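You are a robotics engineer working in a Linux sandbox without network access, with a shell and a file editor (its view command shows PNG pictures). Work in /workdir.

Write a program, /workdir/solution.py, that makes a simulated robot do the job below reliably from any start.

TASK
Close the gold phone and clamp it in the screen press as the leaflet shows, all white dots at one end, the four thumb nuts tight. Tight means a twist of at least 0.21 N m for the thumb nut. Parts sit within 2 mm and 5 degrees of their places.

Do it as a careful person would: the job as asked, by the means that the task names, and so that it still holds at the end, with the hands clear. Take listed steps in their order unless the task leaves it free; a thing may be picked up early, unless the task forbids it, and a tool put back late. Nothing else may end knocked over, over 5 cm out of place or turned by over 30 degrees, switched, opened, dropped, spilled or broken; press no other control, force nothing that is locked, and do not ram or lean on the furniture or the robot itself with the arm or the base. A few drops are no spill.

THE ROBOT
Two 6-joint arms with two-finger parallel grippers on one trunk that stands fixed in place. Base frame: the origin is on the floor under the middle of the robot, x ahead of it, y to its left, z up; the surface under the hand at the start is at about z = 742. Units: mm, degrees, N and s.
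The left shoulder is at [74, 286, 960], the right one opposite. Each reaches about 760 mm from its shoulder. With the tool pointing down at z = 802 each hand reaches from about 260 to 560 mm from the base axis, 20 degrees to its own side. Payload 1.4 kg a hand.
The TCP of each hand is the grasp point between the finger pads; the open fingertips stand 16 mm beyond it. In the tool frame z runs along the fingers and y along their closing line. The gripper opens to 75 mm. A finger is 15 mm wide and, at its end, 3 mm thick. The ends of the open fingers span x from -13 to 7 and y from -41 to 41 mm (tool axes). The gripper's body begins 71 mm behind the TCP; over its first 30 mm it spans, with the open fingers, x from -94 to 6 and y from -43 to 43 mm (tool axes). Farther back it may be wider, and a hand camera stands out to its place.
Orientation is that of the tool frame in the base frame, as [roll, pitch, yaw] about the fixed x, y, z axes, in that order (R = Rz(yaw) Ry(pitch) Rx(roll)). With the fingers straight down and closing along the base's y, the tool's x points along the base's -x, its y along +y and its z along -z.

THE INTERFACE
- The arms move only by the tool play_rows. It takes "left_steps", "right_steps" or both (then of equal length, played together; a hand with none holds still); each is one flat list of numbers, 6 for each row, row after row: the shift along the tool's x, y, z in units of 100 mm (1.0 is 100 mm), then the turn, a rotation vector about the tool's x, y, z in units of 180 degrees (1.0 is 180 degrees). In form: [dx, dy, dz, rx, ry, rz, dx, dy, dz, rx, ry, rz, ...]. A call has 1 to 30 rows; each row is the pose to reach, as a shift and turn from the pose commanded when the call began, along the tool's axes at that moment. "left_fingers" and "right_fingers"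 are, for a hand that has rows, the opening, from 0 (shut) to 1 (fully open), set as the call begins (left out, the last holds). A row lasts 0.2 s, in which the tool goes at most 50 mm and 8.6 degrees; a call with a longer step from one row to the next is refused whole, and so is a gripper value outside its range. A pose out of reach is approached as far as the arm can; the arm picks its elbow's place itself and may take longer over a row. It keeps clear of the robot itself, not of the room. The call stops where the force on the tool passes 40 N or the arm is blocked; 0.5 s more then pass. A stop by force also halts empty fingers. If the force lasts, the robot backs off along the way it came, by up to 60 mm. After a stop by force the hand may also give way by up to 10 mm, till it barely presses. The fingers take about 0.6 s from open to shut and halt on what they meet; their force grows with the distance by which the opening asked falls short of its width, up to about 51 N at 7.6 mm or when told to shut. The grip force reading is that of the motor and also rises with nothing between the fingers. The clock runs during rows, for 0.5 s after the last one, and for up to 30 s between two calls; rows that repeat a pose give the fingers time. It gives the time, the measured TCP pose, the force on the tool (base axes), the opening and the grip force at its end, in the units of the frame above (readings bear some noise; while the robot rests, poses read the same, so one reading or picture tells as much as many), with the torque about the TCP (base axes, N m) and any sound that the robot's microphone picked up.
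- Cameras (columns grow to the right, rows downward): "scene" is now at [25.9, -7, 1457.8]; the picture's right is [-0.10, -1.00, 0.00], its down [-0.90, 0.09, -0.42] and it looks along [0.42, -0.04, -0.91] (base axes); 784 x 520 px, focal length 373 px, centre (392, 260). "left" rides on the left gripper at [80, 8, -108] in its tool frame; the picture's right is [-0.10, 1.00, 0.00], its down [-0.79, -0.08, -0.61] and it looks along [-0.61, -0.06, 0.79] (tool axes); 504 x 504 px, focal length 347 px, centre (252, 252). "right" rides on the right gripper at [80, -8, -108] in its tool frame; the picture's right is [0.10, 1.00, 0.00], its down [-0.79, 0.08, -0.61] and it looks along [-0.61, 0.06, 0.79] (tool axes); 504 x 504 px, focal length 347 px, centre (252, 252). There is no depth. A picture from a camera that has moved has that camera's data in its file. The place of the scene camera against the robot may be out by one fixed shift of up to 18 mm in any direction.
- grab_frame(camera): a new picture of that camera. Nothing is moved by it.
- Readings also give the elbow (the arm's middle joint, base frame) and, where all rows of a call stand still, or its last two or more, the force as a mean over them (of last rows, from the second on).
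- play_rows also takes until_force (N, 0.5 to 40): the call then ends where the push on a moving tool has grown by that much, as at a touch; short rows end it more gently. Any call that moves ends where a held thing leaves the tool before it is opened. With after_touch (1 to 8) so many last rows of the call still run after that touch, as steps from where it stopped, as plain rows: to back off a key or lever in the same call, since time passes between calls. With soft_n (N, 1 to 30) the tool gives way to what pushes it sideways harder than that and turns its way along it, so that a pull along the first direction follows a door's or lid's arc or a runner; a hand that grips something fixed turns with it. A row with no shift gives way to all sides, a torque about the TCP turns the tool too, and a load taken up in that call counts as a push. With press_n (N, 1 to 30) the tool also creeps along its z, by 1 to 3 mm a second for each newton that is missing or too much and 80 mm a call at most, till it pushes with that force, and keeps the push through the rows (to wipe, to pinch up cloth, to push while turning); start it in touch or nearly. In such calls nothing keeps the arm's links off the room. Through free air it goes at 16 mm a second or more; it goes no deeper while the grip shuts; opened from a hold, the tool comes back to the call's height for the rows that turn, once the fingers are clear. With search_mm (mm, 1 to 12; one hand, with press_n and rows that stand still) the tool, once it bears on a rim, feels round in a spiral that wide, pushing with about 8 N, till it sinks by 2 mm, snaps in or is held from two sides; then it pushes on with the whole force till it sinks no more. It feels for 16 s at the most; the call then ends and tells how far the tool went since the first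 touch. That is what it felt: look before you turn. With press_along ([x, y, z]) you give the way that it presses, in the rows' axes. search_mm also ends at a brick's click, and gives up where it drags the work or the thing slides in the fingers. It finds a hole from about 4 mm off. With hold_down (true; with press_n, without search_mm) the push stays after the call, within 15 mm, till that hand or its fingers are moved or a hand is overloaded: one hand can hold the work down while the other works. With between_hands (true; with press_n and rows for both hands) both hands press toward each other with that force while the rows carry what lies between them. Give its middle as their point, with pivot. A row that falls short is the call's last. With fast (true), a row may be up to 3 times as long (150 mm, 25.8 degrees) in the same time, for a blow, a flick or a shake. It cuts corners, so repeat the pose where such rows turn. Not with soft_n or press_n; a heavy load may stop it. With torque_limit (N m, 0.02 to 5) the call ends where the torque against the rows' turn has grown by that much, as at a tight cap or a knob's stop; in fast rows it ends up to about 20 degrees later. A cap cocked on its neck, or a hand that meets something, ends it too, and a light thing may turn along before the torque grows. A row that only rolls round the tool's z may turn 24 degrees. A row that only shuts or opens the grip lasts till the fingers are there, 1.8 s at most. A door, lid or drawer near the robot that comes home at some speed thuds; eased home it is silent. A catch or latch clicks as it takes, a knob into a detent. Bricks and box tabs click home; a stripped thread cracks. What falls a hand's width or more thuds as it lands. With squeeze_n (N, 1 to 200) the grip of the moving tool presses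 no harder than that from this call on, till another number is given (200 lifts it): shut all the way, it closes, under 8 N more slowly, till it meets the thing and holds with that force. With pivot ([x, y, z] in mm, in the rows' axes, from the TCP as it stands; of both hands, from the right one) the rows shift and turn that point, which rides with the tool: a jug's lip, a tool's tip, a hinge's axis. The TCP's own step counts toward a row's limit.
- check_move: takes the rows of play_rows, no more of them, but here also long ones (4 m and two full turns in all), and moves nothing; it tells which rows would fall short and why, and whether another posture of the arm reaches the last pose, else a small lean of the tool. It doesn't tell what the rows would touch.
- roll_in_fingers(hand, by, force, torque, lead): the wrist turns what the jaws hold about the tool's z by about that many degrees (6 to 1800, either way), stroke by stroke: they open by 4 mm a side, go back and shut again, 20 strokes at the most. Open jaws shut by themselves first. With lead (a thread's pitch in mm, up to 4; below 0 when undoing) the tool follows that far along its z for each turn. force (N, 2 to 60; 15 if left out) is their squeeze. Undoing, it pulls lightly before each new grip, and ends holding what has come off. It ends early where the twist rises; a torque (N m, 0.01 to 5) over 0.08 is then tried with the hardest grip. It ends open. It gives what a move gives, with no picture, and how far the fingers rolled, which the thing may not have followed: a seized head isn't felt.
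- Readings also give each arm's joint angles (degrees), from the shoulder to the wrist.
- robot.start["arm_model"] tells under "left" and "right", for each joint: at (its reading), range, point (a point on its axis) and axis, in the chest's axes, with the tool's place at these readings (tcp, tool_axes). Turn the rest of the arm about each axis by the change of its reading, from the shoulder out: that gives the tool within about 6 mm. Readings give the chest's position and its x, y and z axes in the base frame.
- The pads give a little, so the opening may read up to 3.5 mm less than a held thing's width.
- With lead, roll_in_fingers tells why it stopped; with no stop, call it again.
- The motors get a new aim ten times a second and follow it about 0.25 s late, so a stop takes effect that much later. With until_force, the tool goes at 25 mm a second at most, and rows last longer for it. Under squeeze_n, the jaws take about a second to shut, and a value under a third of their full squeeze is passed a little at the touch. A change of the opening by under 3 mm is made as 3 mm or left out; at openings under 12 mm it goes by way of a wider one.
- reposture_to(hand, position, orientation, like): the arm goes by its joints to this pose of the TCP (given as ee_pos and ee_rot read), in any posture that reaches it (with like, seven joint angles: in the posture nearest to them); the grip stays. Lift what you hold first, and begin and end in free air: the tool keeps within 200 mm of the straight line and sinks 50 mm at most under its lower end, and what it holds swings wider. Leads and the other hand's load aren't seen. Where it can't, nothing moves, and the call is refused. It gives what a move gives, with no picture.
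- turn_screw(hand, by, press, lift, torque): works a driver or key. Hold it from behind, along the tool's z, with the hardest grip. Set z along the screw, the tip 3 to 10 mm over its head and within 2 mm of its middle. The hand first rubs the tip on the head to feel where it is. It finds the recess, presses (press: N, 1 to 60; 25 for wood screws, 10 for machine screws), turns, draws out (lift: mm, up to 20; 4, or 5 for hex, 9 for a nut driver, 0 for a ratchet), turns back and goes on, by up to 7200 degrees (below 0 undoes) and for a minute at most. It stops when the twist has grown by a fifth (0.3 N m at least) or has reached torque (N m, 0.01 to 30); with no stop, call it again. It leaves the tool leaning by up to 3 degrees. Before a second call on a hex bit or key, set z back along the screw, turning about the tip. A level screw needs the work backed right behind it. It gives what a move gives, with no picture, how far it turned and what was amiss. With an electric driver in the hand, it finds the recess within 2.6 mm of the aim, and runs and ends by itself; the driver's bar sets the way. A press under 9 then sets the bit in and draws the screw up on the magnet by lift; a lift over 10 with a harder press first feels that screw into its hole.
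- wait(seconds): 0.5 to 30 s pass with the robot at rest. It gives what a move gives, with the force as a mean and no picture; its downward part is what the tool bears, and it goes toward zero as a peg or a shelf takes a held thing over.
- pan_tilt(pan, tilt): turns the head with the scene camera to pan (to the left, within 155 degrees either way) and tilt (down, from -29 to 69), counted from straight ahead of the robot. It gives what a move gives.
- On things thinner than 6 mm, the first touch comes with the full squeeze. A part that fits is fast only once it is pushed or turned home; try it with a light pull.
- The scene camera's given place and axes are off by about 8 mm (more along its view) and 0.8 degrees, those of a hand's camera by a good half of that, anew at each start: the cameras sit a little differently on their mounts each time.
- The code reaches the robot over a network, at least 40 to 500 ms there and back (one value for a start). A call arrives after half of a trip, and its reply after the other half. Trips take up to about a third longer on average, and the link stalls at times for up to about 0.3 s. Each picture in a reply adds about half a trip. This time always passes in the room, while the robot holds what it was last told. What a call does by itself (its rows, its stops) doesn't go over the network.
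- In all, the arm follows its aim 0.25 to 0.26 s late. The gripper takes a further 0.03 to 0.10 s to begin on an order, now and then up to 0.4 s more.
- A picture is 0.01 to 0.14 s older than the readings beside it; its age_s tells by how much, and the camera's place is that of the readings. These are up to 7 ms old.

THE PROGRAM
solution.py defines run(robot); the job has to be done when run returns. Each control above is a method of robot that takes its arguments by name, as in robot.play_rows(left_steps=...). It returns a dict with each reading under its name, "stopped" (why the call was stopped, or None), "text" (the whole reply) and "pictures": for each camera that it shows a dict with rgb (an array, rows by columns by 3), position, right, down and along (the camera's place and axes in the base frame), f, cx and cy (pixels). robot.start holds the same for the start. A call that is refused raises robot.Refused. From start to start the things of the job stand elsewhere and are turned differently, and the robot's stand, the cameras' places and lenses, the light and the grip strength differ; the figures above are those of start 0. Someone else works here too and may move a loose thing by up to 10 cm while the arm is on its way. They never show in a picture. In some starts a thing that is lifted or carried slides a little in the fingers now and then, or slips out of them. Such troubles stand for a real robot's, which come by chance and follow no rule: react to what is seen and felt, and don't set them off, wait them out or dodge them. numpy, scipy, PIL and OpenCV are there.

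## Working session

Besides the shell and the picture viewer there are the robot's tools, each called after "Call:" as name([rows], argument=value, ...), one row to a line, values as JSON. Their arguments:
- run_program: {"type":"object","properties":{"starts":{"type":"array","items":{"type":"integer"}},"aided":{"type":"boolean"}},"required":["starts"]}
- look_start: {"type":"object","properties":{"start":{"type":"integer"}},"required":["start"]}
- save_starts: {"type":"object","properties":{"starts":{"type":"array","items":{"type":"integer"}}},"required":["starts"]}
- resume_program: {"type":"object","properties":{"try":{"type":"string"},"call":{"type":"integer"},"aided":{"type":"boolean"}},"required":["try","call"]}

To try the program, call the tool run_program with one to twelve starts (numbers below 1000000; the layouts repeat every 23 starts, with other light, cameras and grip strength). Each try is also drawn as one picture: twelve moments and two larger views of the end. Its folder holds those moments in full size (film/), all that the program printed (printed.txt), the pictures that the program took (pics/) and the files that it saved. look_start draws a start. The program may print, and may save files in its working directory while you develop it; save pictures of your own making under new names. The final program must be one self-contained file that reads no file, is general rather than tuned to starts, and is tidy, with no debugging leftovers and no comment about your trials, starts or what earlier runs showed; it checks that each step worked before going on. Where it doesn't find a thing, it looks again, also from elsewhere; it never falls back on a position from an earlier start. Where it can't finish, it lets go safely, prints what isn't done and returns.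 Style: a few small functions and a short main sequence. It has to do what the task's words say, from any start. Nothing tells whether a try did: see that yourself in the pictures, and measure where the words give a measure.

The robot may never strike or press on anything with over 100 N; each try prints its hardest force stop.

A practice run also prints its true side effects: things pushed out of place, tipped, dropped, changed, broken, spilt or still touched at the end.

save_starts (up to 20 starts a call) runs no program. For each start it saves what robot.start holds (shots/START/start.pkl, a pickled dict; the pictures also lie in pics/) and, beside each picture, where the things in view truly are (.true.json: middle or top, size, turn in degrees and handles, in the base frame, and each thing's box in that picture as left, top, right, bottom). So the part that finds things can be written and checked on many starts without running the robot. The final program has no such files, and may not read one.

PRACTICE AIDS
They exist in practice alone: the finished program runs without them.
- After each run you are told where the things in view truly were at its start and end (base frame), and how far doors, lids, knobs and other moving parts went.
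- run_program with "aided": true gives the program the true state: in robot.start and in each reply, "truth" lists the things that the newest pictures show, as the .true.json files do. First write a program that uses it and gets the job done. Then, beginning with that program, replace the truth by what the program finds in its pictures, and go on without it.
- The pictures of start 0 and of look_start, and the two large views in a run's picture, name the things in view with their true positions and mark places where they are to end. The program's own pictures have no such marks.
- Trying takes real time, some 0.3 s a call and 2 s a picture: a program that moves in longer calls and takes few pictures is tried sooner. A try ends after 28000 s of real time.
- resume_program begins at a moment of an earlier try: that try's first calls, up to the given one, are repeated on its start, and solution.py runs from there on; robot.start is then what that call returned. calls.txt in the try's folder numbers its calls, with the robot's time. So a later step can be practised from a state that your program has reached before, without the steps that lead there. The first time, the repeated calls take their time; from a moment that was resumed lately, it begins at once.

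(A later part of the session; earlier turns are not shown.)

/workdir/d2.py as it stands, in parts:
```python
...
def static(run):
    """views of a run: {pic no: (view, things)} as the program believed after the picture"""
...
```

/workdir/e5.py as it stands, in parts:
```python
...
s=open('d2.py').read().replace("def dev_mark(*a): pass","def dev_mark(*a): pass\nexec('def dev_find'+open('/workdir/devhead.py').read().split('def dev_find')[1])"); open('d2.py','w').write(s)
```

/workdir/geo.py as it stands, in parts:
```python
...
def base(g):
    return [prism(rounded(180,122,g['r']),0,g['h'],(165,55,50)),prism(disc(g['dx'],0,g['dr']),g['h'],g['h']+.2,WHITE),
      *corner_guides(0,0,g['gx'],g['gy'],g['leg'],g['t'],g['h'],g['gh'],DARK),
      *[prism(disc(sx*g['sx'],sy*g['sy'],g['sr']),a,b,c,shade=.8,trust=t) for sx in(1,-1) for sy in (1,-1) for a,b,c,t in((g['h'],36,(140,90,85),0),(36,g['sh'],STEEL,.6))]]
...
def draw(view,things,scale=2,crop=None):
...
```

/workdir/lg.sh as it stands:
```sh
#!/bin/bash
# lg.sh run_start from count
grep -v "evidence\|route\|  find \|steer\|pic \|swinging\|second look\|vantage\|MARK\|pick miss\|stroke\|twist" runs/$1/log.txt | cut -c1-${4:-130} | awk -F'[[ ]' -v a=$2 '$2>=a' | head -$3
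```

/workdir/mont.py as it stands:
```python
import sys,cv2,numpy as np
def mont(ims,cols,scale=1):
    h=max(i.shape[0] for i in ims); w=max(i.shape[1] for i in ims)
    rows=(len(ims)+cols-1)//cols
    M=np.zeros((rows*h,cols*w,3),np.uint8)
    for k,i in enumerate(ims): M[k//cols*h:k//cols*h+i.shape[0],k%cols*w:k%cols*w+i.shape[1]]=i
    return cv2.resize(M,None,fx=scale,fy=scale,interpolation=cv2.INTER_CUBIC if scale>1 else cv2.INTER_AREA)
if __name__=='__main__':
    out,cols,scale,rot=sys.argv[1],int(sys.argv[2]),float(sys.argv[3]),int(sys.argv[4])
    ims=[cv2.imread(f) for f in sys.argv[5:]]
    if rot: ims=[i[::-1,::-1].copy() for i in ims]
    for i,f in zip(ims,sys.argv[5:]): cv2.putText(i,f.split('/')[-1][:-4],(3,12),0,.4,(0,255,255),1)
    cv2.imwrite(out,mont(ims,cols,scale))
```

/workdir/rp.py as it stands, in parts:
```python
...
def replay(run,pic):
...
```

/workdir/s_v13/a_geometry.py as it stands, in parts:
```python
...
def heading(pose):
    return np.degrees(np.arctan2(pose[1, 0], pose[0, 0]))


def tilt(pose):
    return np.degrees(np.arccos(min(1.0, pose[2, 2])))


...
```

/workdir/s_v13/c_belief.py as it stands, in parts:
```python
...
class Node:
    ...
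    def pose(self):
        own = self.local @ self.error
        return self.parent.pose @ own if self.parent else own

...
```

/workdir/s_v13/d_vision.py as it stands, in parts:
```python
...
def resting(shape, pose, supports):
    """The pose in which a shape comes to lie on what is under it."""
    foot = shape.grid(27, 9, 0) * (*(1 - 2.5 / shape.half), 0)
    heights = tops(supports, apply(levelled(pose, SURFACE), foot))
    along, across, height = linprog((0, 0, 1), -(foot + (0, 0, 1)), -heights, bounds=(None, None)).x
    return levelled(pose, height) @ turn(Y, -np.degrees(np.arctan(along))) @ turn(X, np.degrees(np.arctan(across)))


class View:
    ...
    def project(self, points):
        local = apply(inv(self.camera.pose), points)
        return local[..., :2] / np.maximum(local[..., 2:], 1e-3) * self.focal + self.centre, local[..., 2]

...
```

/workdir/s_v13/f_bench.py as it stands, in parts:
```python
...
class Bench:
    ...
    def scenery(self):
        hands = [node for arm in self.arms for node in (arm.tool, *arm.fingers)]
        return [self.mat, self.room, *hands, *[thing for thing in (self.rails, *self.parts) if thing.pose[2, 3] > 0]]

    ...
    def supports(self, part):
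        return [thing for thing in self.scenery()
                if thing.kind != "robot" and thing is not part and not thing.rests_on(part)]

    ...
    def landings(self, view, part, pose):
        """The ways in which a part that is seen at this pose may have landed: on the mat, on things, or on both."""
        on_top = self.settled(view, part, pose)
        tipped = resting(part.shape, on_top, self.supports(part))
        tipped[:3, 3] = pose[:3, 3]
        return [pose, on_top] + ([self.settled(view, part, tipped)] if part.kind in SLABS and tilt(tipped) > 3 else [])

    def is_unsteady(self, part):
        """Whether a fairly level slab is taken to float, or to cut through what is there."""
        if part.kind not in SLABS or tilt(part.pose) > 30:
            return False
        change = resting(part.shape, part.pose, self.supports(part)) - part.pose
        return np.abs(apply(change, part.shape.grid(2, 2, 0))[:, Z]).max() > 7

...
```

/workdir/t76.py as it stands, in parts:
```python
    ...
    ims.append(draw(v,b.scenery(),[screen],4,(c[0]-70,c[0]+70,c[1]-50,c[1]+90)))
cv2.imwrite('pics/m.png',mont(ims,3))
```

Call:
run_program(starts=[100,101,102,103,104,105,106,107], aided=true)

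```text
start 100: the program crashed; ended at 3005 s after 993 calls; force stops 0; side effects: none; picture: runs/066_start100/film.png
truly, at the start (base frame, mm): screen press base middle [428.0, 255.0, 770.0], turned -56.0 degrees; pressing pad middle [357.0, 147.0, 744.0], turned -48.0 degrees; open gold phone middle [544.0, 153.0, 745.0], turned 38.0 degrees; small logic board middle [457.0, -118.0, 744.0], turned 22.0 degrees; narrow silver battery middle [350.0, 9.0, 744.0], turned 62.0 degrees; small phone screen middle [609.0, 92.0, 751.0], turned 45.0 degrees; pressing pad middle [269.0, 120.0, 744.0], turned -45.0 degrees; press plate middle [295.0, 384.0, 756.0], turned 46.0 degrees; thumb nut middle [466.0, 69.0, 749.0], turned -64.0 degrees; thumb nut middle [415.0, -29.0, 749.0], turned -167.0 degrees; thumb nut middle [467.0, 0.0, 749.0], turned -146.0 degrees; thumb nut middle [212.0, 239.0, 749.0], turned 91.0 degrees; tablet battery middle [219.0, 481.0, 745.0], turned -45.0 degrees; press leaflet middle [671.0, 364.0, 873.0], turned -45.0 degrees
truly, at the end (base frame, mm): screen press base middle [428.0, 255.0, 770.0], turned -56.0 degrees; pressing pad middle [429.0, 255.0, 760.0], turned -56.0 degrees; open gold phone middle [428.0, 256.0, 766.0], turned -56.0 degrees; small phone screen middle [428.0, 255.0, 771.0], turned -56.0 degrees; pressing pad middle [363.0, 304.0, 787.0], turned -47.0 degrees; press plate middle [295.0, 384.0, 756.0], turned 46.0 degrees; thumb nut middle [466.0, 69.0, 749.0], turned -64.0 degrees; thumb nut middle [415.0, -29.0, 749.0], turned -167.0 degrees; thumb nut middle [467.0, 0.0, 749.0], turned -146.0 degrees; thumb nut middle [212.0, 239.0, 749.0], turned 91.0 degrees; tablet battery middle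 [219.0, 481.0, 745.0], turned -45.0 degrees; tablet battery middle [163.0, 537.0, 745.0], turned -45.0 degrees; open tablet middle [21.0, 643.0, 755.0], turned -45.0 degrees; tablet leaflet middle [183.0, 805.0, 873.0], turned -45.0 degrees
run_code
  File "solution.py", line 1934, in run
    action(bench, *details)
    ~~~~~~^^^^^^^^^^^^^^^^^
  File "solution.py", line 1739, in cover
    fit(bench, pad, bench.base, Seat((x, y, 31), guides=0, play=0.8, gap=1.5))
    ~~~^^^^^^^^^^^^^^^^^^^^^^^^^^^^^^^^^^^^^^^^^^^^^^^^^^^^^^^^^^^^^^^^^^^^^^^
  File "solution.py", line 1727, in fit
    bring(bench, part, parent, shift(*seat.offset) @ turn(Z, headings), seat)
    ~~~~~^^^^^^^^^^^^^^^^^^^^^^^^^^^^^^^^^^^^^^^^^^^^^^^^^^^^^^^^^^^^^^^^^^^^
  File "solution.py", line 1721, in bring
    persist(bench, part, step, tries=20)
    ~~~~~~~^^^^^^^^^^^^^^^^^^^^^^^^^^^^^
  File "solution.py", line 1664, in persist
    recover(bench, part)
    ~~~~~~~^^^^^^^^^^^^^
  File "solution.py", line 1655, in recover
    survey(bench, lost, strayed=True)
    ~~~~~~^^^^^^^^^^^^^^^^^^^^^^^^^^^
  File "solution.py", line 1422, in survey
    for view in views(bench, [thing.pose[:3, 3] for thing in missing]):
                ~~~~~^^^^^^^^^^^^^^^^^^^^^^^^^^^^^^^^^^^^^^^^^^^^^^^^^
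  File "solution.py", line 1411, in views
    hover(bench, arm, [point], [100], (15, 0, 0, 120))
    ~~~~~^^^^^^^^^^^^^^^^^^^^^^^^^^^^^^^^^^^^^^^^^^^^^
  File "solution.py", line 1399, in hover
    travel(bench, arm, arm.solve(poses[cost.argmin()]), wanted_gap=50)
    ~~~~~~^^^^^^^^^^^^^^^^^^^^^^^^^^^^^^^^^^^^^^^^^^^^^^^^^^^^^^^^^^^^
  File "solution.py", line 1364, in travel
    arm.follow([setting_out, *path[1:-1], *arriving], *np.multiply(speed, 1.05))
    ~~~~~~~~~~^^^^^^^^^^^^^^^^^^^^^^^^^^^^^^^^^^^^^^^^^^^^^^^^^^^^^^^^^^^^^^^^^^
  File "solution.py", line 765, in follow
    self.play([self.aim, *rows] if options else rows, fast=fast, **options)
    ~~~~~~~~~^^^^^^^^^^^^^^^^^^^^^^^^^^^^^^^^^^^^^^^^^^^^^^^^^^^^^^^^^^^^^^
  File "solution.py", line 745, in play
    self.arrive(self.robot.play_rows(**{self.side + "_steps": rows.ravel().tolist()}, **options), part[-1])
                ~~~~~~~~~~~~~~~~~~~~^^^^^^^^^^^^^^^^^^^^^^^^^^^^^^^^^^^^^^^^^^^^^^^^^^^^^^^^^^^^
  File "solution.py", line 1979, in call
    if _os.path.exists('/workdir/STOP') or _os.path.exists('STOP') or _DEV['t'] > float(open('/workdir/limit.txt').read()): raise RuntimeError('dev cut-off')
                                                                                                                            ^^^^^^^^^^^^^^^^^^^^^^^^^^^^^^^^^
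RuntimeError: dev cut-off

start 101: the program ran to its end; ended at 1188 s after 584 calls; force stops 0; side effects: none; picture: runs/066_start101/film.png
truly, at the start (base frame, mm): screen press base middle [542.0, 121.0, 770.0], turned 32.0 degrees; pressing pad middle [265.0, 124.0, 744.0], turned -45.0 degrees; open gold phone middle [654.0, 39.0, 745.0], turned 45.0 degrees; small logic board middle [455.0, 26.0, 744.0], turned 175.0 degrees; narrow silver battery middle [464.0, -58.0, 744.0], turned -23.0 degrees; small phone screen middle [718.0, -25.0, 751.0], turned 45.0 degrees; pressing pad middle [375.0, 14.0, 744.0], turned -45.0 degrees; press plate middle [420.0, 253.0, 756.0], turned 42.0 degrees; thumb nut middle [492.0, -20.0, 749.0], turned -69.0 degrees; thumb nut middle [528.0, -108.0, 749.0], turned -5.0 degrees; thumb nut middle [583.0, -40.0, 749.0], turned -135.0 degrees; thumb nut middle [370.0, 119.0, 749.0], turned -55.0 degrees; tablet battery middle [325.0, 375.0, 745.0], turned -45.0 degrees; tablet main board middle [223.0, 329.0, 751.0], turned -45.0 degrees; shield can middle [194.0, 251.0, 744.0], turned -45.0 degrees; tablet battery middle [269.0, 431.0, 745.0], turned -45.0 degrees
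truly, at the end (base frame, mm): screen press base middle [542.0, 121.0, 770.0], turned 32.0 degrees; pressing pad middle [265.0, 124.0, 744.0], turned -45.0 degrees; open gold phone middle [542.0, 121.0, 766.0], turned 32.0 degrees; small logic board middle [511.0, 98.0, 766.0], turned 32.0 degrees; narrow silver battery middle [559.0, 132.0, 766.0], turned 32.0 degrees; small phone screen middle [455.0, 139.0, 769.0], turned 39.0 degrees; pressing pad middle [543.0, 121.0, 760.0], turned -148.0 degrees; press plate middle [420.0, 253.0, 756.0], turned 42.0 degrees; thumb nut middle [329.0, 31.0, 749.0], turned -93.0 degrees; thumb nut middle [446.0, -81.0, 749.0], turned 172.0 degrees; thumb nut middle [384.0, 2.0, 749.0], turned -98.0 degrees; thumb nut middle [370.0, 119.0, 749.0], turned -55.0 degrees; tablet main board middle [223.0, 329.0, 751.0], turned -45.0 degrees; tablet battery middle [269.0, 431.0, 745.0], turned -45.0 degrees; shield can middle [194.0, 251.0, 744.0], turned -45.0 degrees; tablet battery middle [325.0, 375.0, 745.0], turned -45.0 degrees
Stopped: the screen was not gripped. Not done: screen, second pad

start 102: the program ran to its end; ended at 869 s after 518 calls; force stops 0; side effects: none; picture: runs/066_start102/film.png
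truly, at the start (base frame, mm): screen press base middle [507.0, 141.0, 770.0], turned 59.0 degrees; pressing pad middle [236.0, 171.0, 744.0], turned -43.0 degrees; open gold phone middle [619.0, 74.0, 745.0], turned 45.0 degrees; small logic board middle [518.0, -152.0, 744.0], turned 46.0 degrees; narrow silver battery middle [473.0, -95.0, 744.0], turned -140.0 degrees; small phone screen middle [674.0, 15.0, 751.0], turned 47.0 degrees; pressing pad middle [348.0, 63.0, 744.0], turned -55.0 degrees; press plate middle [424.0, 315.0, 756.0], turned -46.0 degrees; thumb nut middle [422.0, -20.0, 749.0], turned -28.0 degrees; thumb nut middle [563.0, -6.0, 749.0], turned 127.0 degrees; thumb nut middle [548.0, -102.0, 749.0], turned 105.0 degrees; thumb nut middle [347.0, 183.0, 749.0], turned 68.0 degrees; tablet main board middle [187.0, 364.0, 751.0], turned -45.0 degrees; tablet battery middle [290.0, 410.0, 745.0], turned -45.0 degrees; tablet battery middle [233.0, 467.0, 745.0], turned -45.0 degrees
truly, at the end (base frame, mm): screen press base middle [507.0, 141.0, 770.0], turned 59.0 degrees; pressing pad middle [507.0, 142.0, 775.0], turned 59.0 degrees; open gold phone middle [507.0, 142.0, 766.0], turned 59.0 degrees; small phone screen middle [507.0, 142.0, 771.0], turned 59.0 degrees; pressing pad middle [506.0, 142.0, 760.0], turned 59.0 degrees; press plate middle [424.0, 315.0, 756.0], turned -46.0 degrees; thumb nut middle [422.0, -20.0, 749.0], turned -28.0 degrees; thumb nut middle [563.0, -6.0, 749.0], turned 127.0 degrees; thumb nut middle [548.0, -102.0, 749.0], turned 105.0 degrees; thumb nut middle [347.0, 183.0, 749.0], turned 68.0 degrees; tablet main board middle [187.0, 364.0, 751.0], turned -45.0 degrees; tablet battery middle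 [233.0, 467.0, 745.0], turned -45.0 degrees; tablet battery middle [290.0, 410.0, 745.0], turned -45.0 degrees; open tablet middle [92.0, 573.0, 755.0], turned -45.0 degrees; tablet leaflet middle [254.0, 734.0, 873.0], turned -45.0 degrees

start 103: the program ran to its end; ended at 2927 s after 977 calls; force stops 0; side effects: none; picture: runs/066_start103/film.png
truly, at the start (base frame, mm): screen press base middle [494.0, 177.0, 770.0], turned -46.0 degrees; pressing pad middle [229.0, 161.0, 744.0], turned -41.0 degrees; open gold phone middle [619.0, 70.0, 745.0], turned 49.0 degrees; small logic board middle [537.0, -143.0, 744.0], turned 17.0 degrees; narrow silver battery middle [444.0, -35.0, 744.0], turned -38.0 degrees; small phone screen middle [674.0, 12.0, 751.0], turned 44.0 degrees; pressing pad middle [352.0, 44.0, 744.0], turned -115.0 degrees; press plate middle [368.0, 307.0, 756.0], turned 45.0 degrees; thumb nut middle [530.0, -2.0, 749.0], turned 47.0 degrees; thumb nut middle [496.0, -99.0, 749.0], turned -145.0 degrees; thumb nut middle [599.0, -62.0, 749.0], turned 158.0 degrees; thumb nut middle [309.0, 186.0, 749.0], turned -26.0 degrees; tablet battery middle [290.0, 410.0, 745.0], turned -45.0 degrees; tablet main board middle [187.0, 364.0, 751.0], turned -45.0 degrees; tablet battery middle [233.0, 467.0, 745.0], turned -45.0 degrees; press leaflet middle [691.0, 334.0, 873.0], turned -44.0 degrees
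truly, at the end (base frame, mm): screen press base middle [494.0, 177.0, 770.0], turned -46.0 degrees; pressing pad middle [505.0, 259.0, 768.0], turned -50.0 degrees; open gold phone middle [493.0, 178.0, 766.0], turned -45.0 degrees; small phone screen middle [493.0, 177.0, 771.0], turned -46.0 degrees; pressing pad middle [493.0, 178.0, 760.0], turned -46.0 degrees; press plate middle [368.0, 307.0, 756.0], turned 45.0 degrees; thumb nut middle [530.0, -2.0, 749.0], turned 47.0 degrees; thumb nut middle [496.0, -99.0, 749.0], turned -145.0 degrees; thumb nut middle [599.0, -62.0, 749.0], turned 158.0 degrees; thumb nut middle [309.0, 186.0, 749.0], turned -26.0 degrees; tablet main board middle [187.0, 364.0, 751.0], turned -45.0 degrees; tablet battery middle [233.0, 467.0, 745.0], turned -45.0 degrees; tablet battery middle [290.0, 410.0, 745.0], turned -45.0 degrees; open tablet middle [92.0, 573.0, 755.0], turned -45.0 degrees; tablet leaflet middle [254.0, 734.0, 873.0], turned -45.0 degrees
Stopped: not found: pad. Not done: second pad

start 104: the program ran to its end; ended at 975 s after 534 calls; force stops 0; side effects: none; picture: runs/066_start104/film.png
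truly, at the start (base frame, mm): screen press base middle [508.0, 122.0, 770.0], turned -50.0 degrees; pressing pad middle [257.0, 107.0, 744.0], turned -34.0 degrees; open gold phone middle [610.0, 22.0, 745.0], turned 46.0 degrees; small logic board middle [433.0, -5.0, 744.0], turned -133.0 degrees; narrow silver battery middle [447.0, -93.0, 744.0], turned -127.0 degrees; small phone screen middle [676.0, -59.0, 751.0], turned 49.0 degrees; pressing pad middle [341.0, -19.0, 744.0], turned -43.0 degrees; press plate middle [366.0, 219.0, 756.0], turned 43.0 degrees; thumb nut middle [487.0, -144.0, 749.0], turned -11.0 degrees; thumb nut middle [581.0, -139.0, 749.0], turned 44.0 degrees; thumb nut middle [629.0, -190.0, 747.0], turned 60.0 degrees; thumb nut middle [403.0, 36.0, 749.0], turned -137.0 degrees; tablet main board middle [187.0, 293.0, 751.0], turned -45.0 degrees; tablet battery middle [290.0, 339.0, 745.0], turned -45.0 degrees; tablet battery middle [233.0, 396.0, 745.0], turned -45.0 degrees; press leaflet middle [629.0, 319.0, 873.0], turned -45.0 degrees
truly, at the end (base frame, mm): screen press base middle [508.0, 122.0, 770.0], turned -50.0 degrees; pressing pad middle [507.0, 121.0, 775.0], turned -50.0 degrees; open gold phone middle [507.0, 122.0, 766.0], turned -50.0 degrees; small phone screen middle [507.0, 121.0, 771.0], turned -50.0 degrees; pressing pad middle [508.0, 122.0, 760.0], turned 130.0 degrees; press plate middle [366.0, 219.0, 756.0], turned 43.0 degrees; thumb nut middle [487.0, -144.0, 749.0], turned -11.0 degrees; thumb nut middle [581.0, -139.0, 749.0], turned 44.0 degrees; thumb nut middle [629.0, -190.0, 747.0], turned 60.0 degrees; thumb nut middle [403.0, 36.0, 749.0], turned -137.0 degrees; tablet battery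 middle [233.0, 396.0, 745.0], turned -45.0 degrees; tablet main board middle [187.0, 293.0, 751.0], turned -45.0 degrees; tablet battery middle [290.0, 339.0, 745.0], turned -45.0 degrees; open tablet middle [92.0, 502.0, 755.0], turned -45.0 degrees; tablet leaflet middle [254.0, 664.0, 873.0], turned -45.0 degrees

start 105: the program ran to its end; ended at 865 s after 489 calls; force stops 0; side effects: none; picture: runs/066_start105/film.png
truly, at the start (base frame, mm): screen press base middle [469.0, 211.0, 770.0], turned -13.0 degrees; pressing pad middle [203.0, 186.0, 744.0], turned -44.0 degrees; open gold phone middle [596.0, 106.0, 745.0], turned 49.0 degrees; small logic board middle [387.0, 96.0, 744.0], turned 94.0 degrees; narrow silver battery middle [298.0, 188.0, 744.0], turned 137.0 degrees; small phone screen middle [647.0, 46.0, 751.0], turned 45.0 degrees; pressing pad middle [325.0, 85.0, 744.0], turned -66.0 degrees; press plate middle [325.0, 339.0, 756.0], turned 47.0 degrees; thumb nut middle [532.0, 18.0, 749.0], turned 9.0 degrees; thumb nut middle [439.0, 56.0, 749.0], turned -54.0 degrees; thumb nut middle [521.0, -163.0, 747.0], turned 107.0 degrees; thumb nut middle [240.0, 247.0, 749.0], turned 143.0 degrees; tablet battery middle [255.0, 445.0, 745.0], turned -45.0 degrees; tablet main board middle [152.0, 400.0, 751.0], turned -45.0 degrees; tablet battery middle [198.0, 502.0, 745.0], turned -45.0 degrees; press leaflet middle [674.0, 342.0, 873.0], turned -45.0 degrees
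truly, at the end (base frame, mm): screen press base middle [469.0, 211.0, 770.0], turned -13.0 degrees; pressing pad middle [468.0, 212.0, 775.0], turned -13.0 degrees; open gold phone middle [469.0, 212.0, 766.0], turned -13.0 degrees; small phone screen middle [469.0, 212.0, 771.0], turned -13.0 degrees; pressing pad middle [469.0, 212.0, 760.0], turned -13.0 degrees; press plate middle [354.0, 348.0, 756.0], turned 46.0 degrees; thumb nut middle [532.0, 18.0, 749.0], turned 9.0 degrees; thumb nut middle [439.0, 56.0, 749.0], turned -54.0 degrees; thumb nut middle [521.0, -163.0, 747.0], turned 107.0 degrees; thumb nut middle [240.0, 247.0, 749.0], turned 143.0 degrees; tablet main board middle [152.0, 400.0, 751.0], turned -45.0 degrees; tablet battery middle [255.0, 445.0, 745.0], turned -45.0 degrees; tablet battery middle [198.0, 502.0, 745.0], turned -45.0 degrees; open tablet middle [57.0, 608.0, 755.0], turned -45.0 degrees; tablet leaflet middle [218.0, 770.0, 873.0], turned -45.0 degrees

start 106: the program ran to its end; ended at 926 s after 521 calls; force stops 0; side effects: none; picture: runs/066_start106/film.png
truly, at the start (base frame, mm): screen press base middle [479.0, 247.0, 770.0], turned -44.0 degrees; pressing pad middle [230.0, 230.0, 744.0], turned -45.0 degrees; open gold phone middle [623.0, 148.0, 745.0], turned 52.0 degrees; small logic board middle [600.0, -56.0, 744.0], turned 128.0 degrees; narrow silver battery middle [520.0, -47.0, 744.0], turned 68.0 degrees; small phone screen middle [681.0, 86.0, 751.0], turned 46.0 degrees; pressing pad middle [363.0, 138.0, 744.0], turned -64.0 degrees; press plate middle [367.0, 374.0, 756.0], turned 44.0 degrees; thumb nut middle [490.0, 42.0, 749.0], turned 110.0 degrees; thumb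 nut middle [537.0, 92.0, 749.0], turned -32.0 degrees; thumb nut middle [565.0, 41.0, 749.0], turned 112.0 degrees; thumb nut middle [288.0, 266.0, 749.0], turned -170.0 degrees; tablet main board middle [187.0, 435.0, 751.0], turned -45.0 degrees; tablet battery middle [290.0, 481.0, 745.0], turned -45.0 degrees; tablet battery middle [233.0, 537.0, 745.0], turned -45.0 degrees; press leaflet middle [711.0, 348.0, 873.0], turned -46.0 degrees
truly, at the end (base frame, mm): screen press base middle [479.0, 247.0, 770.0], turned -44.0 degrees; pressing pad middle [479.0, 247.0, 775.0], turned -44.0 degrees; open gold phone middle [479.0, 247.0, 766.0], turned -44.0 degrees; small phone screen middle [479.0, 247.0, 771.0], turned -44.0 degrees; pressing pad middle [478.0, 247.0, 760.0], turned -44.0 degrees; press plate middle [361.0, 378.0, 756.0], turned 40.0 degrees; thumb nut middle [490.0, 42.0, 749.0], turned 110.0 degrees; thumb nut middle [537.0, 92.0, 749.0], turned -32.0 degrees; thumb nut middle [565.0, 41.0, 749.0], turned 112.0 degrees; thumb nut middle [288.0, 266.0, 749.0], turned -170.0 degrees; tablet main board middle [187.0, 435.0, 751.0], turned -45.0 degrees; tablet battery middle [290.0, 481.0, 745.0], turned -45.0 degrees; tablet battery middle [233.0, 537.0, 745.0], turned -45.0 degrees; antenna block middle [11.0, 520.0, 745.0], turned -45.0 degrees; open tablet middle [92.0, 643.0, 755.0], turned -45.0 degrees; tablet speaker middle [-32.0, 562.0, 745.0], turned -45.0 degrees

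start 107: the program ran to its end; ended at 1750 s after 866 calls; force stops 0; side effects: none; picture: runs/066_start107/film.png
truly, at the start (base frame, mm): screen press base middle [497.0, 195.0, 770.0], turned -51.0 degrees; pressing pad middle [259.0, 150.0, 744.0], turned -60.0 degrees; open gold phone middle [595.0, 57.0, 745.0], turned 42.0 degrees; small logic board middle [465.0, 39.0, 744.0], turned 92.0 degrees; narrow silver battery middle [439.0, -69.0, 744.0], turned -32.0 degrees; small phone screen middle [674.0, 15.0, 751.0], turned 49.0 degrees; pressing pad middle [351.0, 21.0, 744.0], turned -72.0 degrees; press plate middle [368.0, 304.0, 756.0], turned 45.0 degrees; thumb nut middle [595.0, -65.0, 749.0], turned -150.0 degrees; thumb nut middle [509.0, -56.0, 749.0], turned -24.0 degrees; thumb nut middle [529.0, -124.0, 749.0], turned 53.0 degrees; thumb nut middle [413.0, 114.0, 749.0], turned 41.0 degrees; tablet battery middle [290.0, 410.0, 745.0], turned -45.0 degrees; tablet main board middle [187.0, 364.0, 751.0], turned -45.0 degrees; tablet battery middle [233.0, 467.0, 745.0], turned -45.0 degrees; press leaflet middle [649.0, 351.0, 873.0], turned -46.0 degrees
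truly, at the end (base frame, mm): screen press base middle [497.0, 195.0, 770.0], turned -51.0 degrees; pressing pad middle [497.0, 195.0, 775.0], turned 129.0 degrees; open gold phone middle [498.0, 194.0, 766.0], turned -51.0 degrees; small phone screen middle [497.0, 195.0, 771.0], turned -51.0 degrees; pressing pad middle [498.0, 195.0, 760.0], turned -51.0 degrees; press plate middle [368.0, 304.0, 756.0], turned 45.0 degrees; thumb nut middle [595.0, -65.0, 749.0], turned -150.0 degrees; thumb nut middle [509.0, -56.0, 749.0], turned -24.0 degrees; thumb nut middle [529.0, -124.0, 749.0], turned 53.0 degrees; thumb nut middle [354.0, 122.0, 749.0], turned -122.0 degrees; tablet main board middle [187.0, 364.0, 751.0], turned -45.0 degrees; tablet battery middle [233.0, 467.0, 745.0], turned -45.0 degrees; tablet battery middle [290.0, 410.0, 745.0], turned -45.0 degrees; open tablet middle [92.0, 573.0, 755.0], turned -45.0 degrees; tablet leaflet middle [254.0, 734.0, 873.0], turned -45.0 degrees
```

```bash
cd /workdir && cp final_v5.py solution.py; for s in 100 101 102 103 104 105 106 107; do echo == $s; grep "FAULT\|TROUBLE\|\] found\|not found\|push \|turn up\|REVERSED" runs/066_start$s/log.txt | awk -F'[[ ]' '$2>20' | sed 's/  */ /g' | cut -c1-88 | grep -v "has slipped out" | head -24; done
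```

```text
== 100
[45 101s] FAULT pad [-77.7 -3.48]
[52 113s] found pad [358.59 253.96 762.19] -60.27 45.53 1.00 1.80 7
[72 153s] TROUBLE the pad was not gripped
[95 196s] TROUBLE the pad was not gripped
[98 201s] push pad left -0.82 0.84 0.00 [-71.11 4.16 -6.63] [ -8.67 -54.31 -0. ] -40.29 
[114 242s] found pad [357.51 239.49 751.57] -56.75 18.85 1.00 1.82 4
[130 275s] TROUBLE the left arm: stopped in row 10 (left hand): the held thing left the 
[139 288s] found pad [318.03 216.22 742.02] -39.25 0.00 1.00 2.02 3
[183 365s] FAULT phone [-58.22 61.81]
[190 377s] found phone [394.29 313.73 760.09] -65.46 15.42 0.79 1.06 39
[379 723s] TROUBLE the screen is not where it was
[386 735s] found screen [396.7 32.3 742.01] 44.73 0.00 0.99 1.92 5
[400 767s] FAULT screen [-52.47 55.09]
[407 778s] found screen [380.8 332.9 757.96] -41.25 11.41 0.92 1.49 10
[439 838s] TROUBLE the left arm: stopped in row 4 (left hand): the held thing left the t
[506 942s] FAULT pad [-72.78 38.58]
[513 954s] not found pad [367.33 288.66 796.75] -64.20 0.00 0.09 1.00 45
[516 976s] not found pad [367.33 288.65 796.75] -64.20 0.00 0.09 1.00 45
[519 996s] not found pad [367.32 288.61 796.75] -64.20 0.00 0.09 1.00 45
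[521 1016s] not found pad [367.29 288.56 796.72] -64.20 0.01 0.01 1.00 42
[524 1029s] not found pad [367.27 288.51 796.72] -64.20 0.02 0.06 1.00 39
[527 1042s] not found pad [367.27 288.51 796.72] -64.20 0.02 0.00 1.00 42
[530 1055s] not found pad [367.27 288.51 796.73] -64.20 0.02 0.01 1.00 42
[533 1069s] not found pad [367.27 288.51 796.73] -64.20 0.02 0.00 1.00 42
== 101
[44 97s] FAULT pad [-71.47 -65.78]
[51 108s] found pad [486.3 61.99 757.18] 56.01 15.91 1.00 1.80 4
[121 231s] FAULT phone [ 4.22 -59.38]
[128 242s] not found phone [565.61 55.9 780.34] 24.82 32.69 0.54 0.85 45
[131 273s] not found phone [565.34 55.6 780.54] 23.97 32.03 0.61 0.85 45
[134 304s] found phone [564.88 42.89 754.45] 34.14 21.49 0.81 0.87 42
[287 569s] TROUBLE the right arm: stopped in row 6 (right hand): the held thing left the
[296 583s] found screen [715.8 -34.78 742.01] 50.33 0.00 0.80 1.55 21
[301 598s] TROUBLE the screen is not where it was
[308 610s] found screen [715.6 -34.97 742.01] 50.34 0.00 0.82 1.58 22
[313 624s] TROUBLE the screen is not where it was
[320 637s] found screen [714.41 -34.7 742.02] 50.52 0.00 0.81 1.56 24
[320 637s] push screen right 0.53 1.53 4.19 [-39.23 -40.13 -2. ] [-51.85 18.34 -0. ] 20.
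[344 686s] TROUBLE the screen is not where it was
[351 698s] found screen [714.06 -34.3 742.03] 50.70 0.00 0.81 1.55 24
[351 698s] push screen right 0.51 1.54 4.16 [-39.23 -40.13 -2. ] [-51.91 18.18 -0. ] 20.
[380 759s] TROUBLE the screen is not where it was
[387 772s] found screen [714.29 -35.37 742.02] 50.33 0.00 0.81 1.58 23
[387 772s] push screen left 0.72 1.60 0.76 [80.69 6.84 -2. ] [-14.47 -40.49 -0. ] 44.78 
[411 824s] TROUBLE the screen is not where it was
[418 836s] found screen [714.55 -35.12 742.02] 50.43 0.00 0.81 1.57 23
[418 836s] push screen right 0.61 1.51 4.38 [-39.23 -40.13 -2. ] [-51.82 18.42 -0. ] 20.
[443 884s] TROUBLE the screen is not where it was
[450 896s] found screen [714.36 -35.47 742.03] 50.37 0.00 0.80 1.56 23
== 102
[46 93s] FAULT pad [-17.66 50.99]
[53 103s] found pad [476.41 194.5 778.58] -131.77 23.08 1.00 1.71 10
[132 236s] FAULT phone [-70.78 -11.18]
[139 246s] found phone [415.48 134.97 761.4 ] 59.79 56.44 0.76 0.93 40
[139 246s] push phone left 0.29 0.40 2.05 [-81.77 0.5 -0.33] [31.7 54.44 -0. ] 59.79 47.
[139 246s] push phone left 0.29 0.40 2.05 [-81.77 0.5 -0.33] [31.7 54.44 -0. ] 59.79 47.
[139 246s] push phone left 0.29 0.40 2.05 [-81.77 0.5 -0.33] [31.7 54.44 -0. ] 59.79 47.
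[139 246s] push phone left 0.29 0.40 2.05 [-81.77 0.5 -0.33] [31.7 54.44 -0. ] 59.79 47.
[156 305s] found phone [404.04 157.49 751.01] 57.97 17.55 0.91 1.22 4
[241 440s] TROUBLE the left arm: stopped in row 3 (left hand): the held thing left the t
[372 646s] FAULT screen [-52.3 20.17]
[379 657s] found screen [432.07 167.61 759.61] 53.26 29.89 0.94 1.22 42
[453 772s] FAULT pad [-39.72 28.78]
[460 782s] found pad [447.31 176.05 756.13] -121.35 23.56 0.98 1.75 4
== 103
[44 88s] FAULT pad [-32.82 -71.16]
[51 98s] found pad [466.47 109.99 752.49] 123.25 17.41 1.00 1.82 7
[133 232s] FAULT phone [-16.08 -56.91]
[140 242s] found phone [466.85 103.93 750.3 ] -46.16 18.66 0.78 0.98 39
[244 405s] TROUBLE the battery is not where it was
[251 416s] found battery [433.29 28.1 742. ] -37.92 0.00 0.99 1.90 5
[313 516s] FAULT screen [-49.94 9.47]
[320 525s] found screen [434.5 131.95 750.58] -22.42 11.60 0.96 1.48 7
[413 661s] FAULT pad [ 9.8 58.33]
[420 671s] not found pad [504.12 236.44 781.85] -36.93 28.25 0.74 1.00 45
[423 692s] not found pad [503.91 235.92 781.99] -37.05 27.91 0.74 1.00 45
[426 710s] not found pad [503.71 235.68 782.15] -36.77 27.94 0.74 1.00 45
[428 730s] not found pad [503.96 235.52 782.24] -36.85 27.93 0.01 1.00 42
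[431 742s] not found pad [503.88 235.54 782.21] -36.79 27.91 0.03 1.00 41
[434 755s] not found pad [503.86 235.48 782.19] -36.79 27.92 0.00 1.00 42
[437 768s] not found pad [506.39 236.12 778.71] -35.34 28.34 0.44 1.00 42
[440 781s] not found pad [507.59 236.32 777.77] -34.16 29.35 0.62 1.00 39
[442 788s] not found pad [506.93 235.9 778.14] -34.09 29.75 0.41 1.00 42
[444 796s] not found pad [506.99 235.97 778.14] -34.13 29.70 0.32 1.00 42
[444 796s] TROUBLE not found: pad
[451 812s] not found pad [507.02 235.99 778.09] -34.17 29.64 0.75 1.00 45
[454 830s] not found pad [507.02 236.02 778.05] -34.20 29.59 0.74 1.00 45
[457 850s] not found pad [507.04 236.02 778.02] -34.24 29.55 0.76 1.00 45
[459 870s] not found pad [507.09 235.98 778.02] -34.27 29.54 0.04 1.00 42
== 104
[44 94s] FAULT pad [ 1.28 60.52]
[51 105s] found pad [505.73 178.21 774.74] -22.43 38.11 1.00 1.77 7
[147 281s] FAULT phone [-44.81 -41.03]
[154 292s] not found phone [472.4 84.96 758.19] -35.05 15.62 0.12 0.85 21
[157 320s] found phone [455.22 65.63 763.07] -47.79 32.83 0.71 0.91 41
[160 353s] TROUBLE the phone is not where it was
[374 708s] FAULT screen [-54.29 -43.46]
[381 720s] found screen [458.51 56.14 746.31] -50.76 10.76 0.97 1.48 23
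[477 881s] FAULT pad [-59.41 83.28]
== 105
[44 95s] FAULT pad [-100.71 20.11]
[133 250s] FAULT phone [-47.43 29.36]
[140 261s] found phone [417.68 221.86 762.26] 10.08 0.86 0.81 1.09 19
[264 479s] TROUBLE the screen was not gripped
[267 484s] push screen left -2.54 4.76 3.57 [ 6.84 -47.67 -1.09] [-57.02 26.79 -0. ] 34.
[271 499s] found screen [648.67 37.16 748.72] 26.89 0.55 0.75 1.32 37
[271 499s] TROUBLE the screen is not where it was
[309 571s] FAULT screen [-96.98 22.7 ]
[316 582s] found plate [350.03 332.35 741.77] 45.09 0.39 0.99 1.48 2
[316 582s] found screen [361.75 219.37 756.69] -26.35 14.28 0.80 1.19 39
[434 773s] FAULT pad [-86.23 3.42]
[441 784s] found pad [379.46 203.02 760.98] 0.79 19.88 1.00 1.64 7
== 106
[42 93s] FAULT pad [-71.65 73.78]
[129 238s] FAULT phone [-47.81 -12.17]
[136 249s] found phone [418.86 194.58 754.79] -93.16 12.84 0.93 1.18 10
[151 280s] TROUBLE the left arm: stopped in row 4 (left hand): the held thing left the t
[319 571s] TROUBLE the screen was not gripped
[322 576s] push screen left -1.72 3.06 1.35 [ -0. -48.86 -1.6 ] [-45.58 43.49 -0. ] 46.3
[341 619s] found screen [647.11 120.72 746.08] 41.68 7.35 0.98 1.78 10
[385 697s] FAULT screen [-82.4 32.2]
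[392 708s] found screen [400.26 314.47 762.32] -21.70 8.84 0.94 1.38 25
[463 828s] FAULT pad [ 7.12 51.72]
[470 838s] found plate [359.64 375.67 742.15] 40.53 0.00 1.00 1.81 2
[470 838s] found pad [491.06 297.3 780.6 ] -36.16 30.93 0.96 1.41 10
== 107
[45 100s] FAULT pad [-32.51 -65.99]
[52 111s] found pad [441.86 154.72 754.47] -64.91 18.32 1.00 1.81 7
[84 172s] TROUBLE the left arm: stopped in row 14 (left hand): the held thing left the t
[161 306s] FAULT phone [-5.39 81.44]
[168 317s] found phone [434.1 294.41 767.7 ] -46.21 39.34 0.72 0.88 42
[171 333s] TROUBLE the phone is not where it was
[261 481s] TROUBLE the left arm: stopped in row 9 (left hand): the held thing left the t
[270 496s] found board [414.32 116.69 741.97] 29.94 0.00 0.78 1.11 55
[273 509s] found board [411.44 114.63 749.86] 41.75 27.75 0.92 1.20 27
[273 509s] TROUBLE the board is not where it was
[298 558s] TROUBLE the right arm: stopped in row 6 (right hand): the held thing left the
[307 571s] found board [378.27 78.45 741.98] 49.08 0.00 0.89 1.52 5
[312 583s] TROUBLE the board is not where it was
[319 595s] found board [335.69 117.72 742. ] 35.63 0.00 0.89 1.52 5
[469 836s] FAULT screen [-19.26 -66.08]
[476 847s] found screen [458.76 138.75 763.2 ] -39.16 61.81 0.95 1.36 9
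[476 847s] push screen right -0.55 1.51 2.37 [ 73.2 11.42 -21.45] [-33.06 11.49 -0. ] -3
[492 892s] found screen [444.7 143.69 764.87] -45.58 26.21 0.80 1.10 20
[495 904s] not found screen [444.77 143.7 764.89] -45.61 26.20 0.07 1.00 40
[495 904s] TROUBLE the screen is not where it was
[502 920s] found screen [443.5 142.93 766.78] -46.16 27.72 0.85 1.14 41
[505 933s] not found screen [443.49 142.91 766.77] -46.16 27.73 0.02 1.00 40
[505 933s] TROUBLE the screen is not where it was
[512 950s] found screen [444.51 143.2 764.98] -46.03 26.64 0.84 1.13 39
```

```bash
cd /workdir && cat > t79.py <<'EOF'
"""t79.py run:partindex:call,call ... : crops round the logged belief"""
from rp import *
ims=[]
for arg in sys.argv[1:]:
    run,idx,want=arg.split(':'); want=[int(x) for x in want.split(',')]; g=static(run); out={}
    for pic in g.keys:
        if g.raw[pic][0]['call'] in want: out[g.raw[pic][0]['call']]=pic
    del g
    for call,pic in out.items():
        b,v,tr=replay(run,pic); P=[p for p in b.parts if p.kind==idx]; P=([p for p in P if p.parent is b.room] or P)[-1]
        T=[t for t in tr or [] if idx in t['name'] and 'base' not in t['name']]
        print(run,pic,call,P.pose[:3,3],round(tilt(P.pose)),round(P.match,2),round(P.seen),b.base.pose[:2,3],[(t['centre'],t['tilt']) for t in T][:2])
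        if v.camera is b.head:
            c=v.project(P.pose[:3,3])[0].astype(int); im=draw(v,b.scenery(),[P],3,(c[0]-60,c[0]+60,c[1]-60,c[1]+60))
        else: im=cv2.resize(draw(v,b.scenery(),[P],1)[::-1,::-1],(360,360),interpolation=cv2.INTER_AREA)
        cv2.putText(im,run[-3:]+' '+str(call),(4,16),0,.6,(0,255,255),2); ims.append(im)
cv2.imwrite('pics/m.png',mont(ims,4))
EOF
python3 t79.py 066_start100:pad:513,521 066_start103:pad:420,440 066_start101:screen:286,296,299,301; grep -v "route\|steer\|swinging" runs/066_start101/log.txt | awk -F'[[ ]' '$2>=296 && $2<=301' | grep -v "evidence\|  find" | cut -c1-170
```

```text
066_start100 104 513 [367.33 288.66 796.75] 0 0.09 83 [443.35 249.67] [([429.0, 255.0, 760.0], 0), ([363.0, 304.0, 787.0], 44)]
066_start100 107 521 [367.29 288.56 796.72] 0 0.01 139 [443.56 249.55] [([429.0, 255.0, 760.0], 0), ([363.0, 304.0, 787.0], 44)]
066_start103 98 420 [504.12 236.44 781.85] 28 0.74 43 [501.38 182.06] [([505.0, 259.0, 768.0], 57), ([493.0, 178.0, 760.0], 0)]
066_start103 105 440 [507.59 236.32 777.77] 29 0.62 54 [501.51 181.76] [([505.0, 259.0, 768.0], 57), ([493.0, 178.0, 760.0], 0)]
066_start101 66 296 [715.8  -34.78 742.01] 0 0.8 35 [559.02 127.37] [([693.0, -42.0, 750.0], 6)]
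066_start101 67 299 [719.63 -28.79 742.01] 0 0.67 80 [559.   127.25] [([693.0, -42.0, 750.0], 6)]
066_start101 68 301 [719.67 -28.81 742.16] 0 0.02 64 [558.46 127.31] [([693.0, -42.0, 750.0], 6)]
[296 583s]   pic 66 mat:0.89/26 base:0.96/139 plate:1.00/122 pad:0.98/22 pad:1.00/87 scree:0.16/33 phone:0.94/130 batte:0.98/69 nut:1.00/36 nut:1.00/33 nut:1.00/31 nut:1.
[296 583s] found screen [715.8  -34.78 742.01] 50.33 0.00 0.80 1.55 21
[296 583s]   pic 66 mat:0.89/26 base:0.96/139 plate:1.00/122 pad:0.98/22 pad:1.00/87 scree:0.80/35 phone:0.94/130 batte:0.98/69 nut:1.00/36 nut:1.00/33 nut:1.00/31 nut:1.
[296 583s] plan screen right via off -44 az 180 lean 48 1.99 0.60 5.52 [ 16.  71.  38.  23. -24. -21.] [ 48.  32. 123. -28.   4.   7.]
[297 591s] vantage 1.04 20.00 36.00 100.00 0.00
[299 595s]   pic 67 mat:0.91/11 robot:0.74/54 robot:0.81/53 base:0.95/10 scree:0.67/80 nut:0.94/70
[301 598s]   pic 68 mat:0.84/9 robot:0.70/54 robot:0.56/53 base:0.86/43 scree:0.00/64
[301 598s]   pic 68 mat:1.00/9 robot:0.70/54 robot:0.56/53 base:0.86/44 scree:0.02/64
[301 598s]   second look [np.float64(0.003977629292067658), np.float64(0.8600848350553504)] [np.float64(0.02057874987905302), np.float64(0.8597143082729578)]
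[301 598s] TROUBLE the screen is not where it was
[301 598s] MARK trouble
```

View /workdir/pics/m.png

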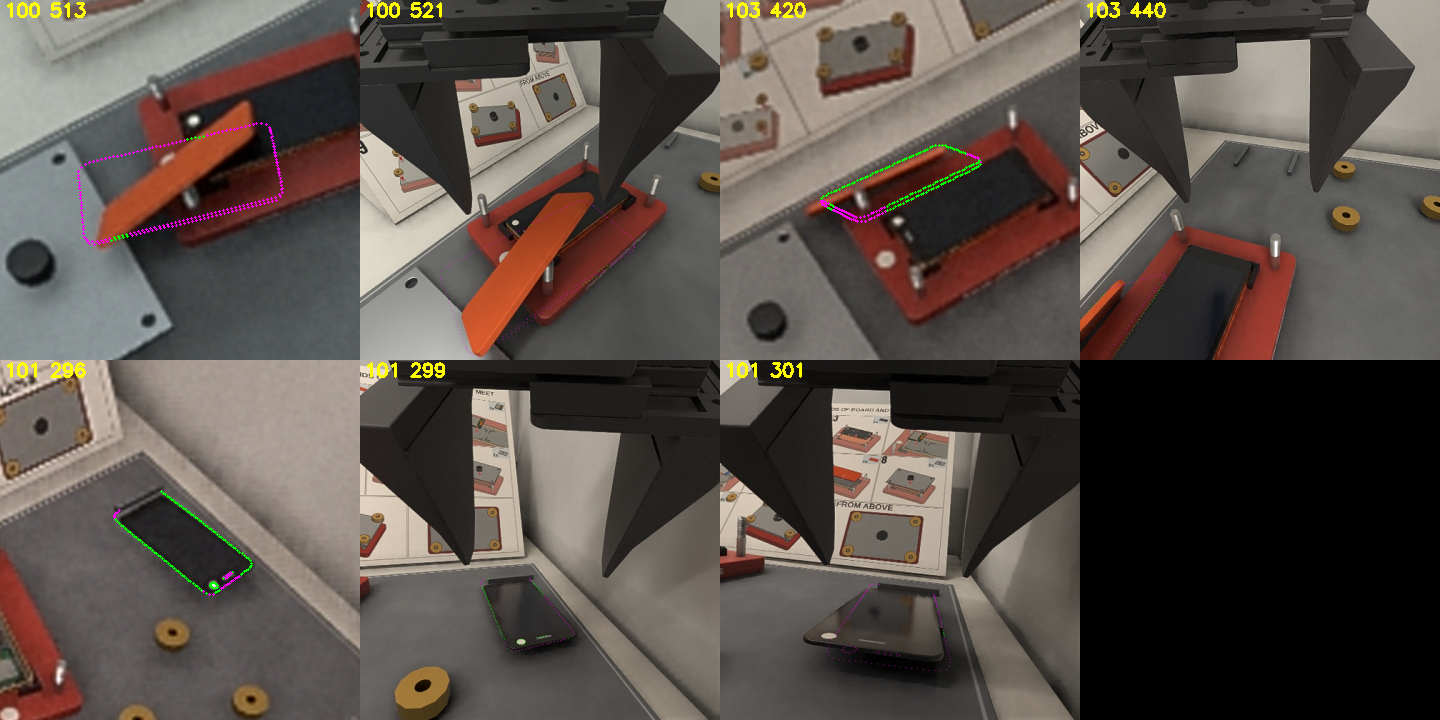

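```bash
cd /workdir && awk -F'[[ ]' '$2==296' runs/066_start101/log.txt | grep "  find" | cut -c1-110; ./lg.sh 066_start101 452 26 110 | grep -v "plan \|held"; cat > t80.py <<'EOF'
from rp import *
import d2
b,v,tr=replay('066_start101',66); s=b.screen
print(b.rails.pose[:3,3],heading(b.rails.pose),b.is_unsteady(s)); r=resting(s.shape,s.pose,b.supports(s)); print(r[:3,3],tilt(r))
for P in b.landings(v,s,s.pose): print(P[:3,3],tilt(P))
EOF
python3 t80.py
```

```text
[296 583s]   find screen [715.8  -34.78 742.01] 50.33 0.00 0.80 35.22 0.75
[296 583s]   find screen [715.81 -34.78 742.  ] 50.33 0.00 0.65 35.22 0.75
[296 583s]   find screen [710.92 -34.87 746.09] 49.00 3.54 0.64 34.66 0.65
[296 583s]   find screen [705.22 -34.28 752.2 ] 48.63 4.40 0.65 34.47 0.65
[296 583s]   find screen [708.25 -36.33 747.95] 46.70 5.41 0.79 37.44 0.65
[296 583s]   find screen [698.55 -36.32 757.65] 44.84 8.00 0.63 36.35 0.65
[296 583s]   find screen [704.62 -36.3  751.95] 46.24 6.16 0.78 37.51 0.65
[296 583s]   find screen [692.89 -36.25 763.9 ] 44.41 8.73 0.62 37.39 0.65
[296 583s]   find screen [707.1  -36.36 749.82] 46.66 5.94 0.78 36.76 0.65
[296 583s]   find screen [699.47 -36.47 757.51] 45.43 7.84 0.65 37.96 0.65
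[296 583s]   find screen [712.35 -35.4  746.12] 48.83 4.15 0.63 35.54 0.65
[296 583s]   find screen [709.68 -36.15 754.2 ] 46.70 21.39 0.60 43.06 0.65
[296 583s]   find screen [709.39 -33.8  750.43] 50.68 2.57 0.60 39.20 0.65
[296 583s]   find screen [701.2  -38.63 758.44] 57.44 25.12 0.58 31.62 0.65
[296 583s]   find screen [707.1  -33.03 752.44] 51.67 2.37 0.62 39.48 0.65
[296 583s]   find screen [708.28 -33.24 750.41] 50.93 3.25 0.66 35.97 0.65
[458 921s]   grip nut 28.00 26.20
[472 942s] TROUBLE the screen is not where it was
[479 955s] found screen [714.4  -35.49 742.03] 50.36 0.00 0.79 1.56 23
[479 955s] push screen left 0.71 1.07 3.90 [71.09 27.91 -2.  ] [  0.22 -35.    -0.  ] 44.43 61.00 [-21.  78.  
[487 979s]   grip nut 28.00 25.50
[501 1000s] TROUBLE the screen is not where it was
[508 1013s] found screen [713.1  -35.19 742.03] 50.23 0.00 0.80 1.54 23
[508 1013s] push screen left 0.13 1.60 0.05 [80.69  6.84 -2.  ] [-14.54 -40.47  -0.  ] 44.68 61.00 [-21.  86. 
[516 1037s]   grip nut 28.00 25.50
[534 1067s]   grip screen 57.70 58.00
[537 1073s] far fault
[540 1077s] FAULT screen [-64.73  25.35]
[540 1077s] TROUBLE the screen has slipped out
[547 1089s] found screen [470.55 143.24 770.17] 37.26 68.37 0.89 1.09 4
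[547 1089s] turn up left 68.37 48.00 39.63 0.15 -7.63
[555 1129s]   grip screen 123.80 0.00
[555 1129s] TROUBLE the screen was not gripped
[731.87 -19.86 742.  ] 44.7860352109659 False
[715.8  -34.78 749.  ] 0.0
[715.8  -34.78 742.01] 0.0015625478285671108
[713.94 -34.63 744.  ] 0.0015625478285671108
```

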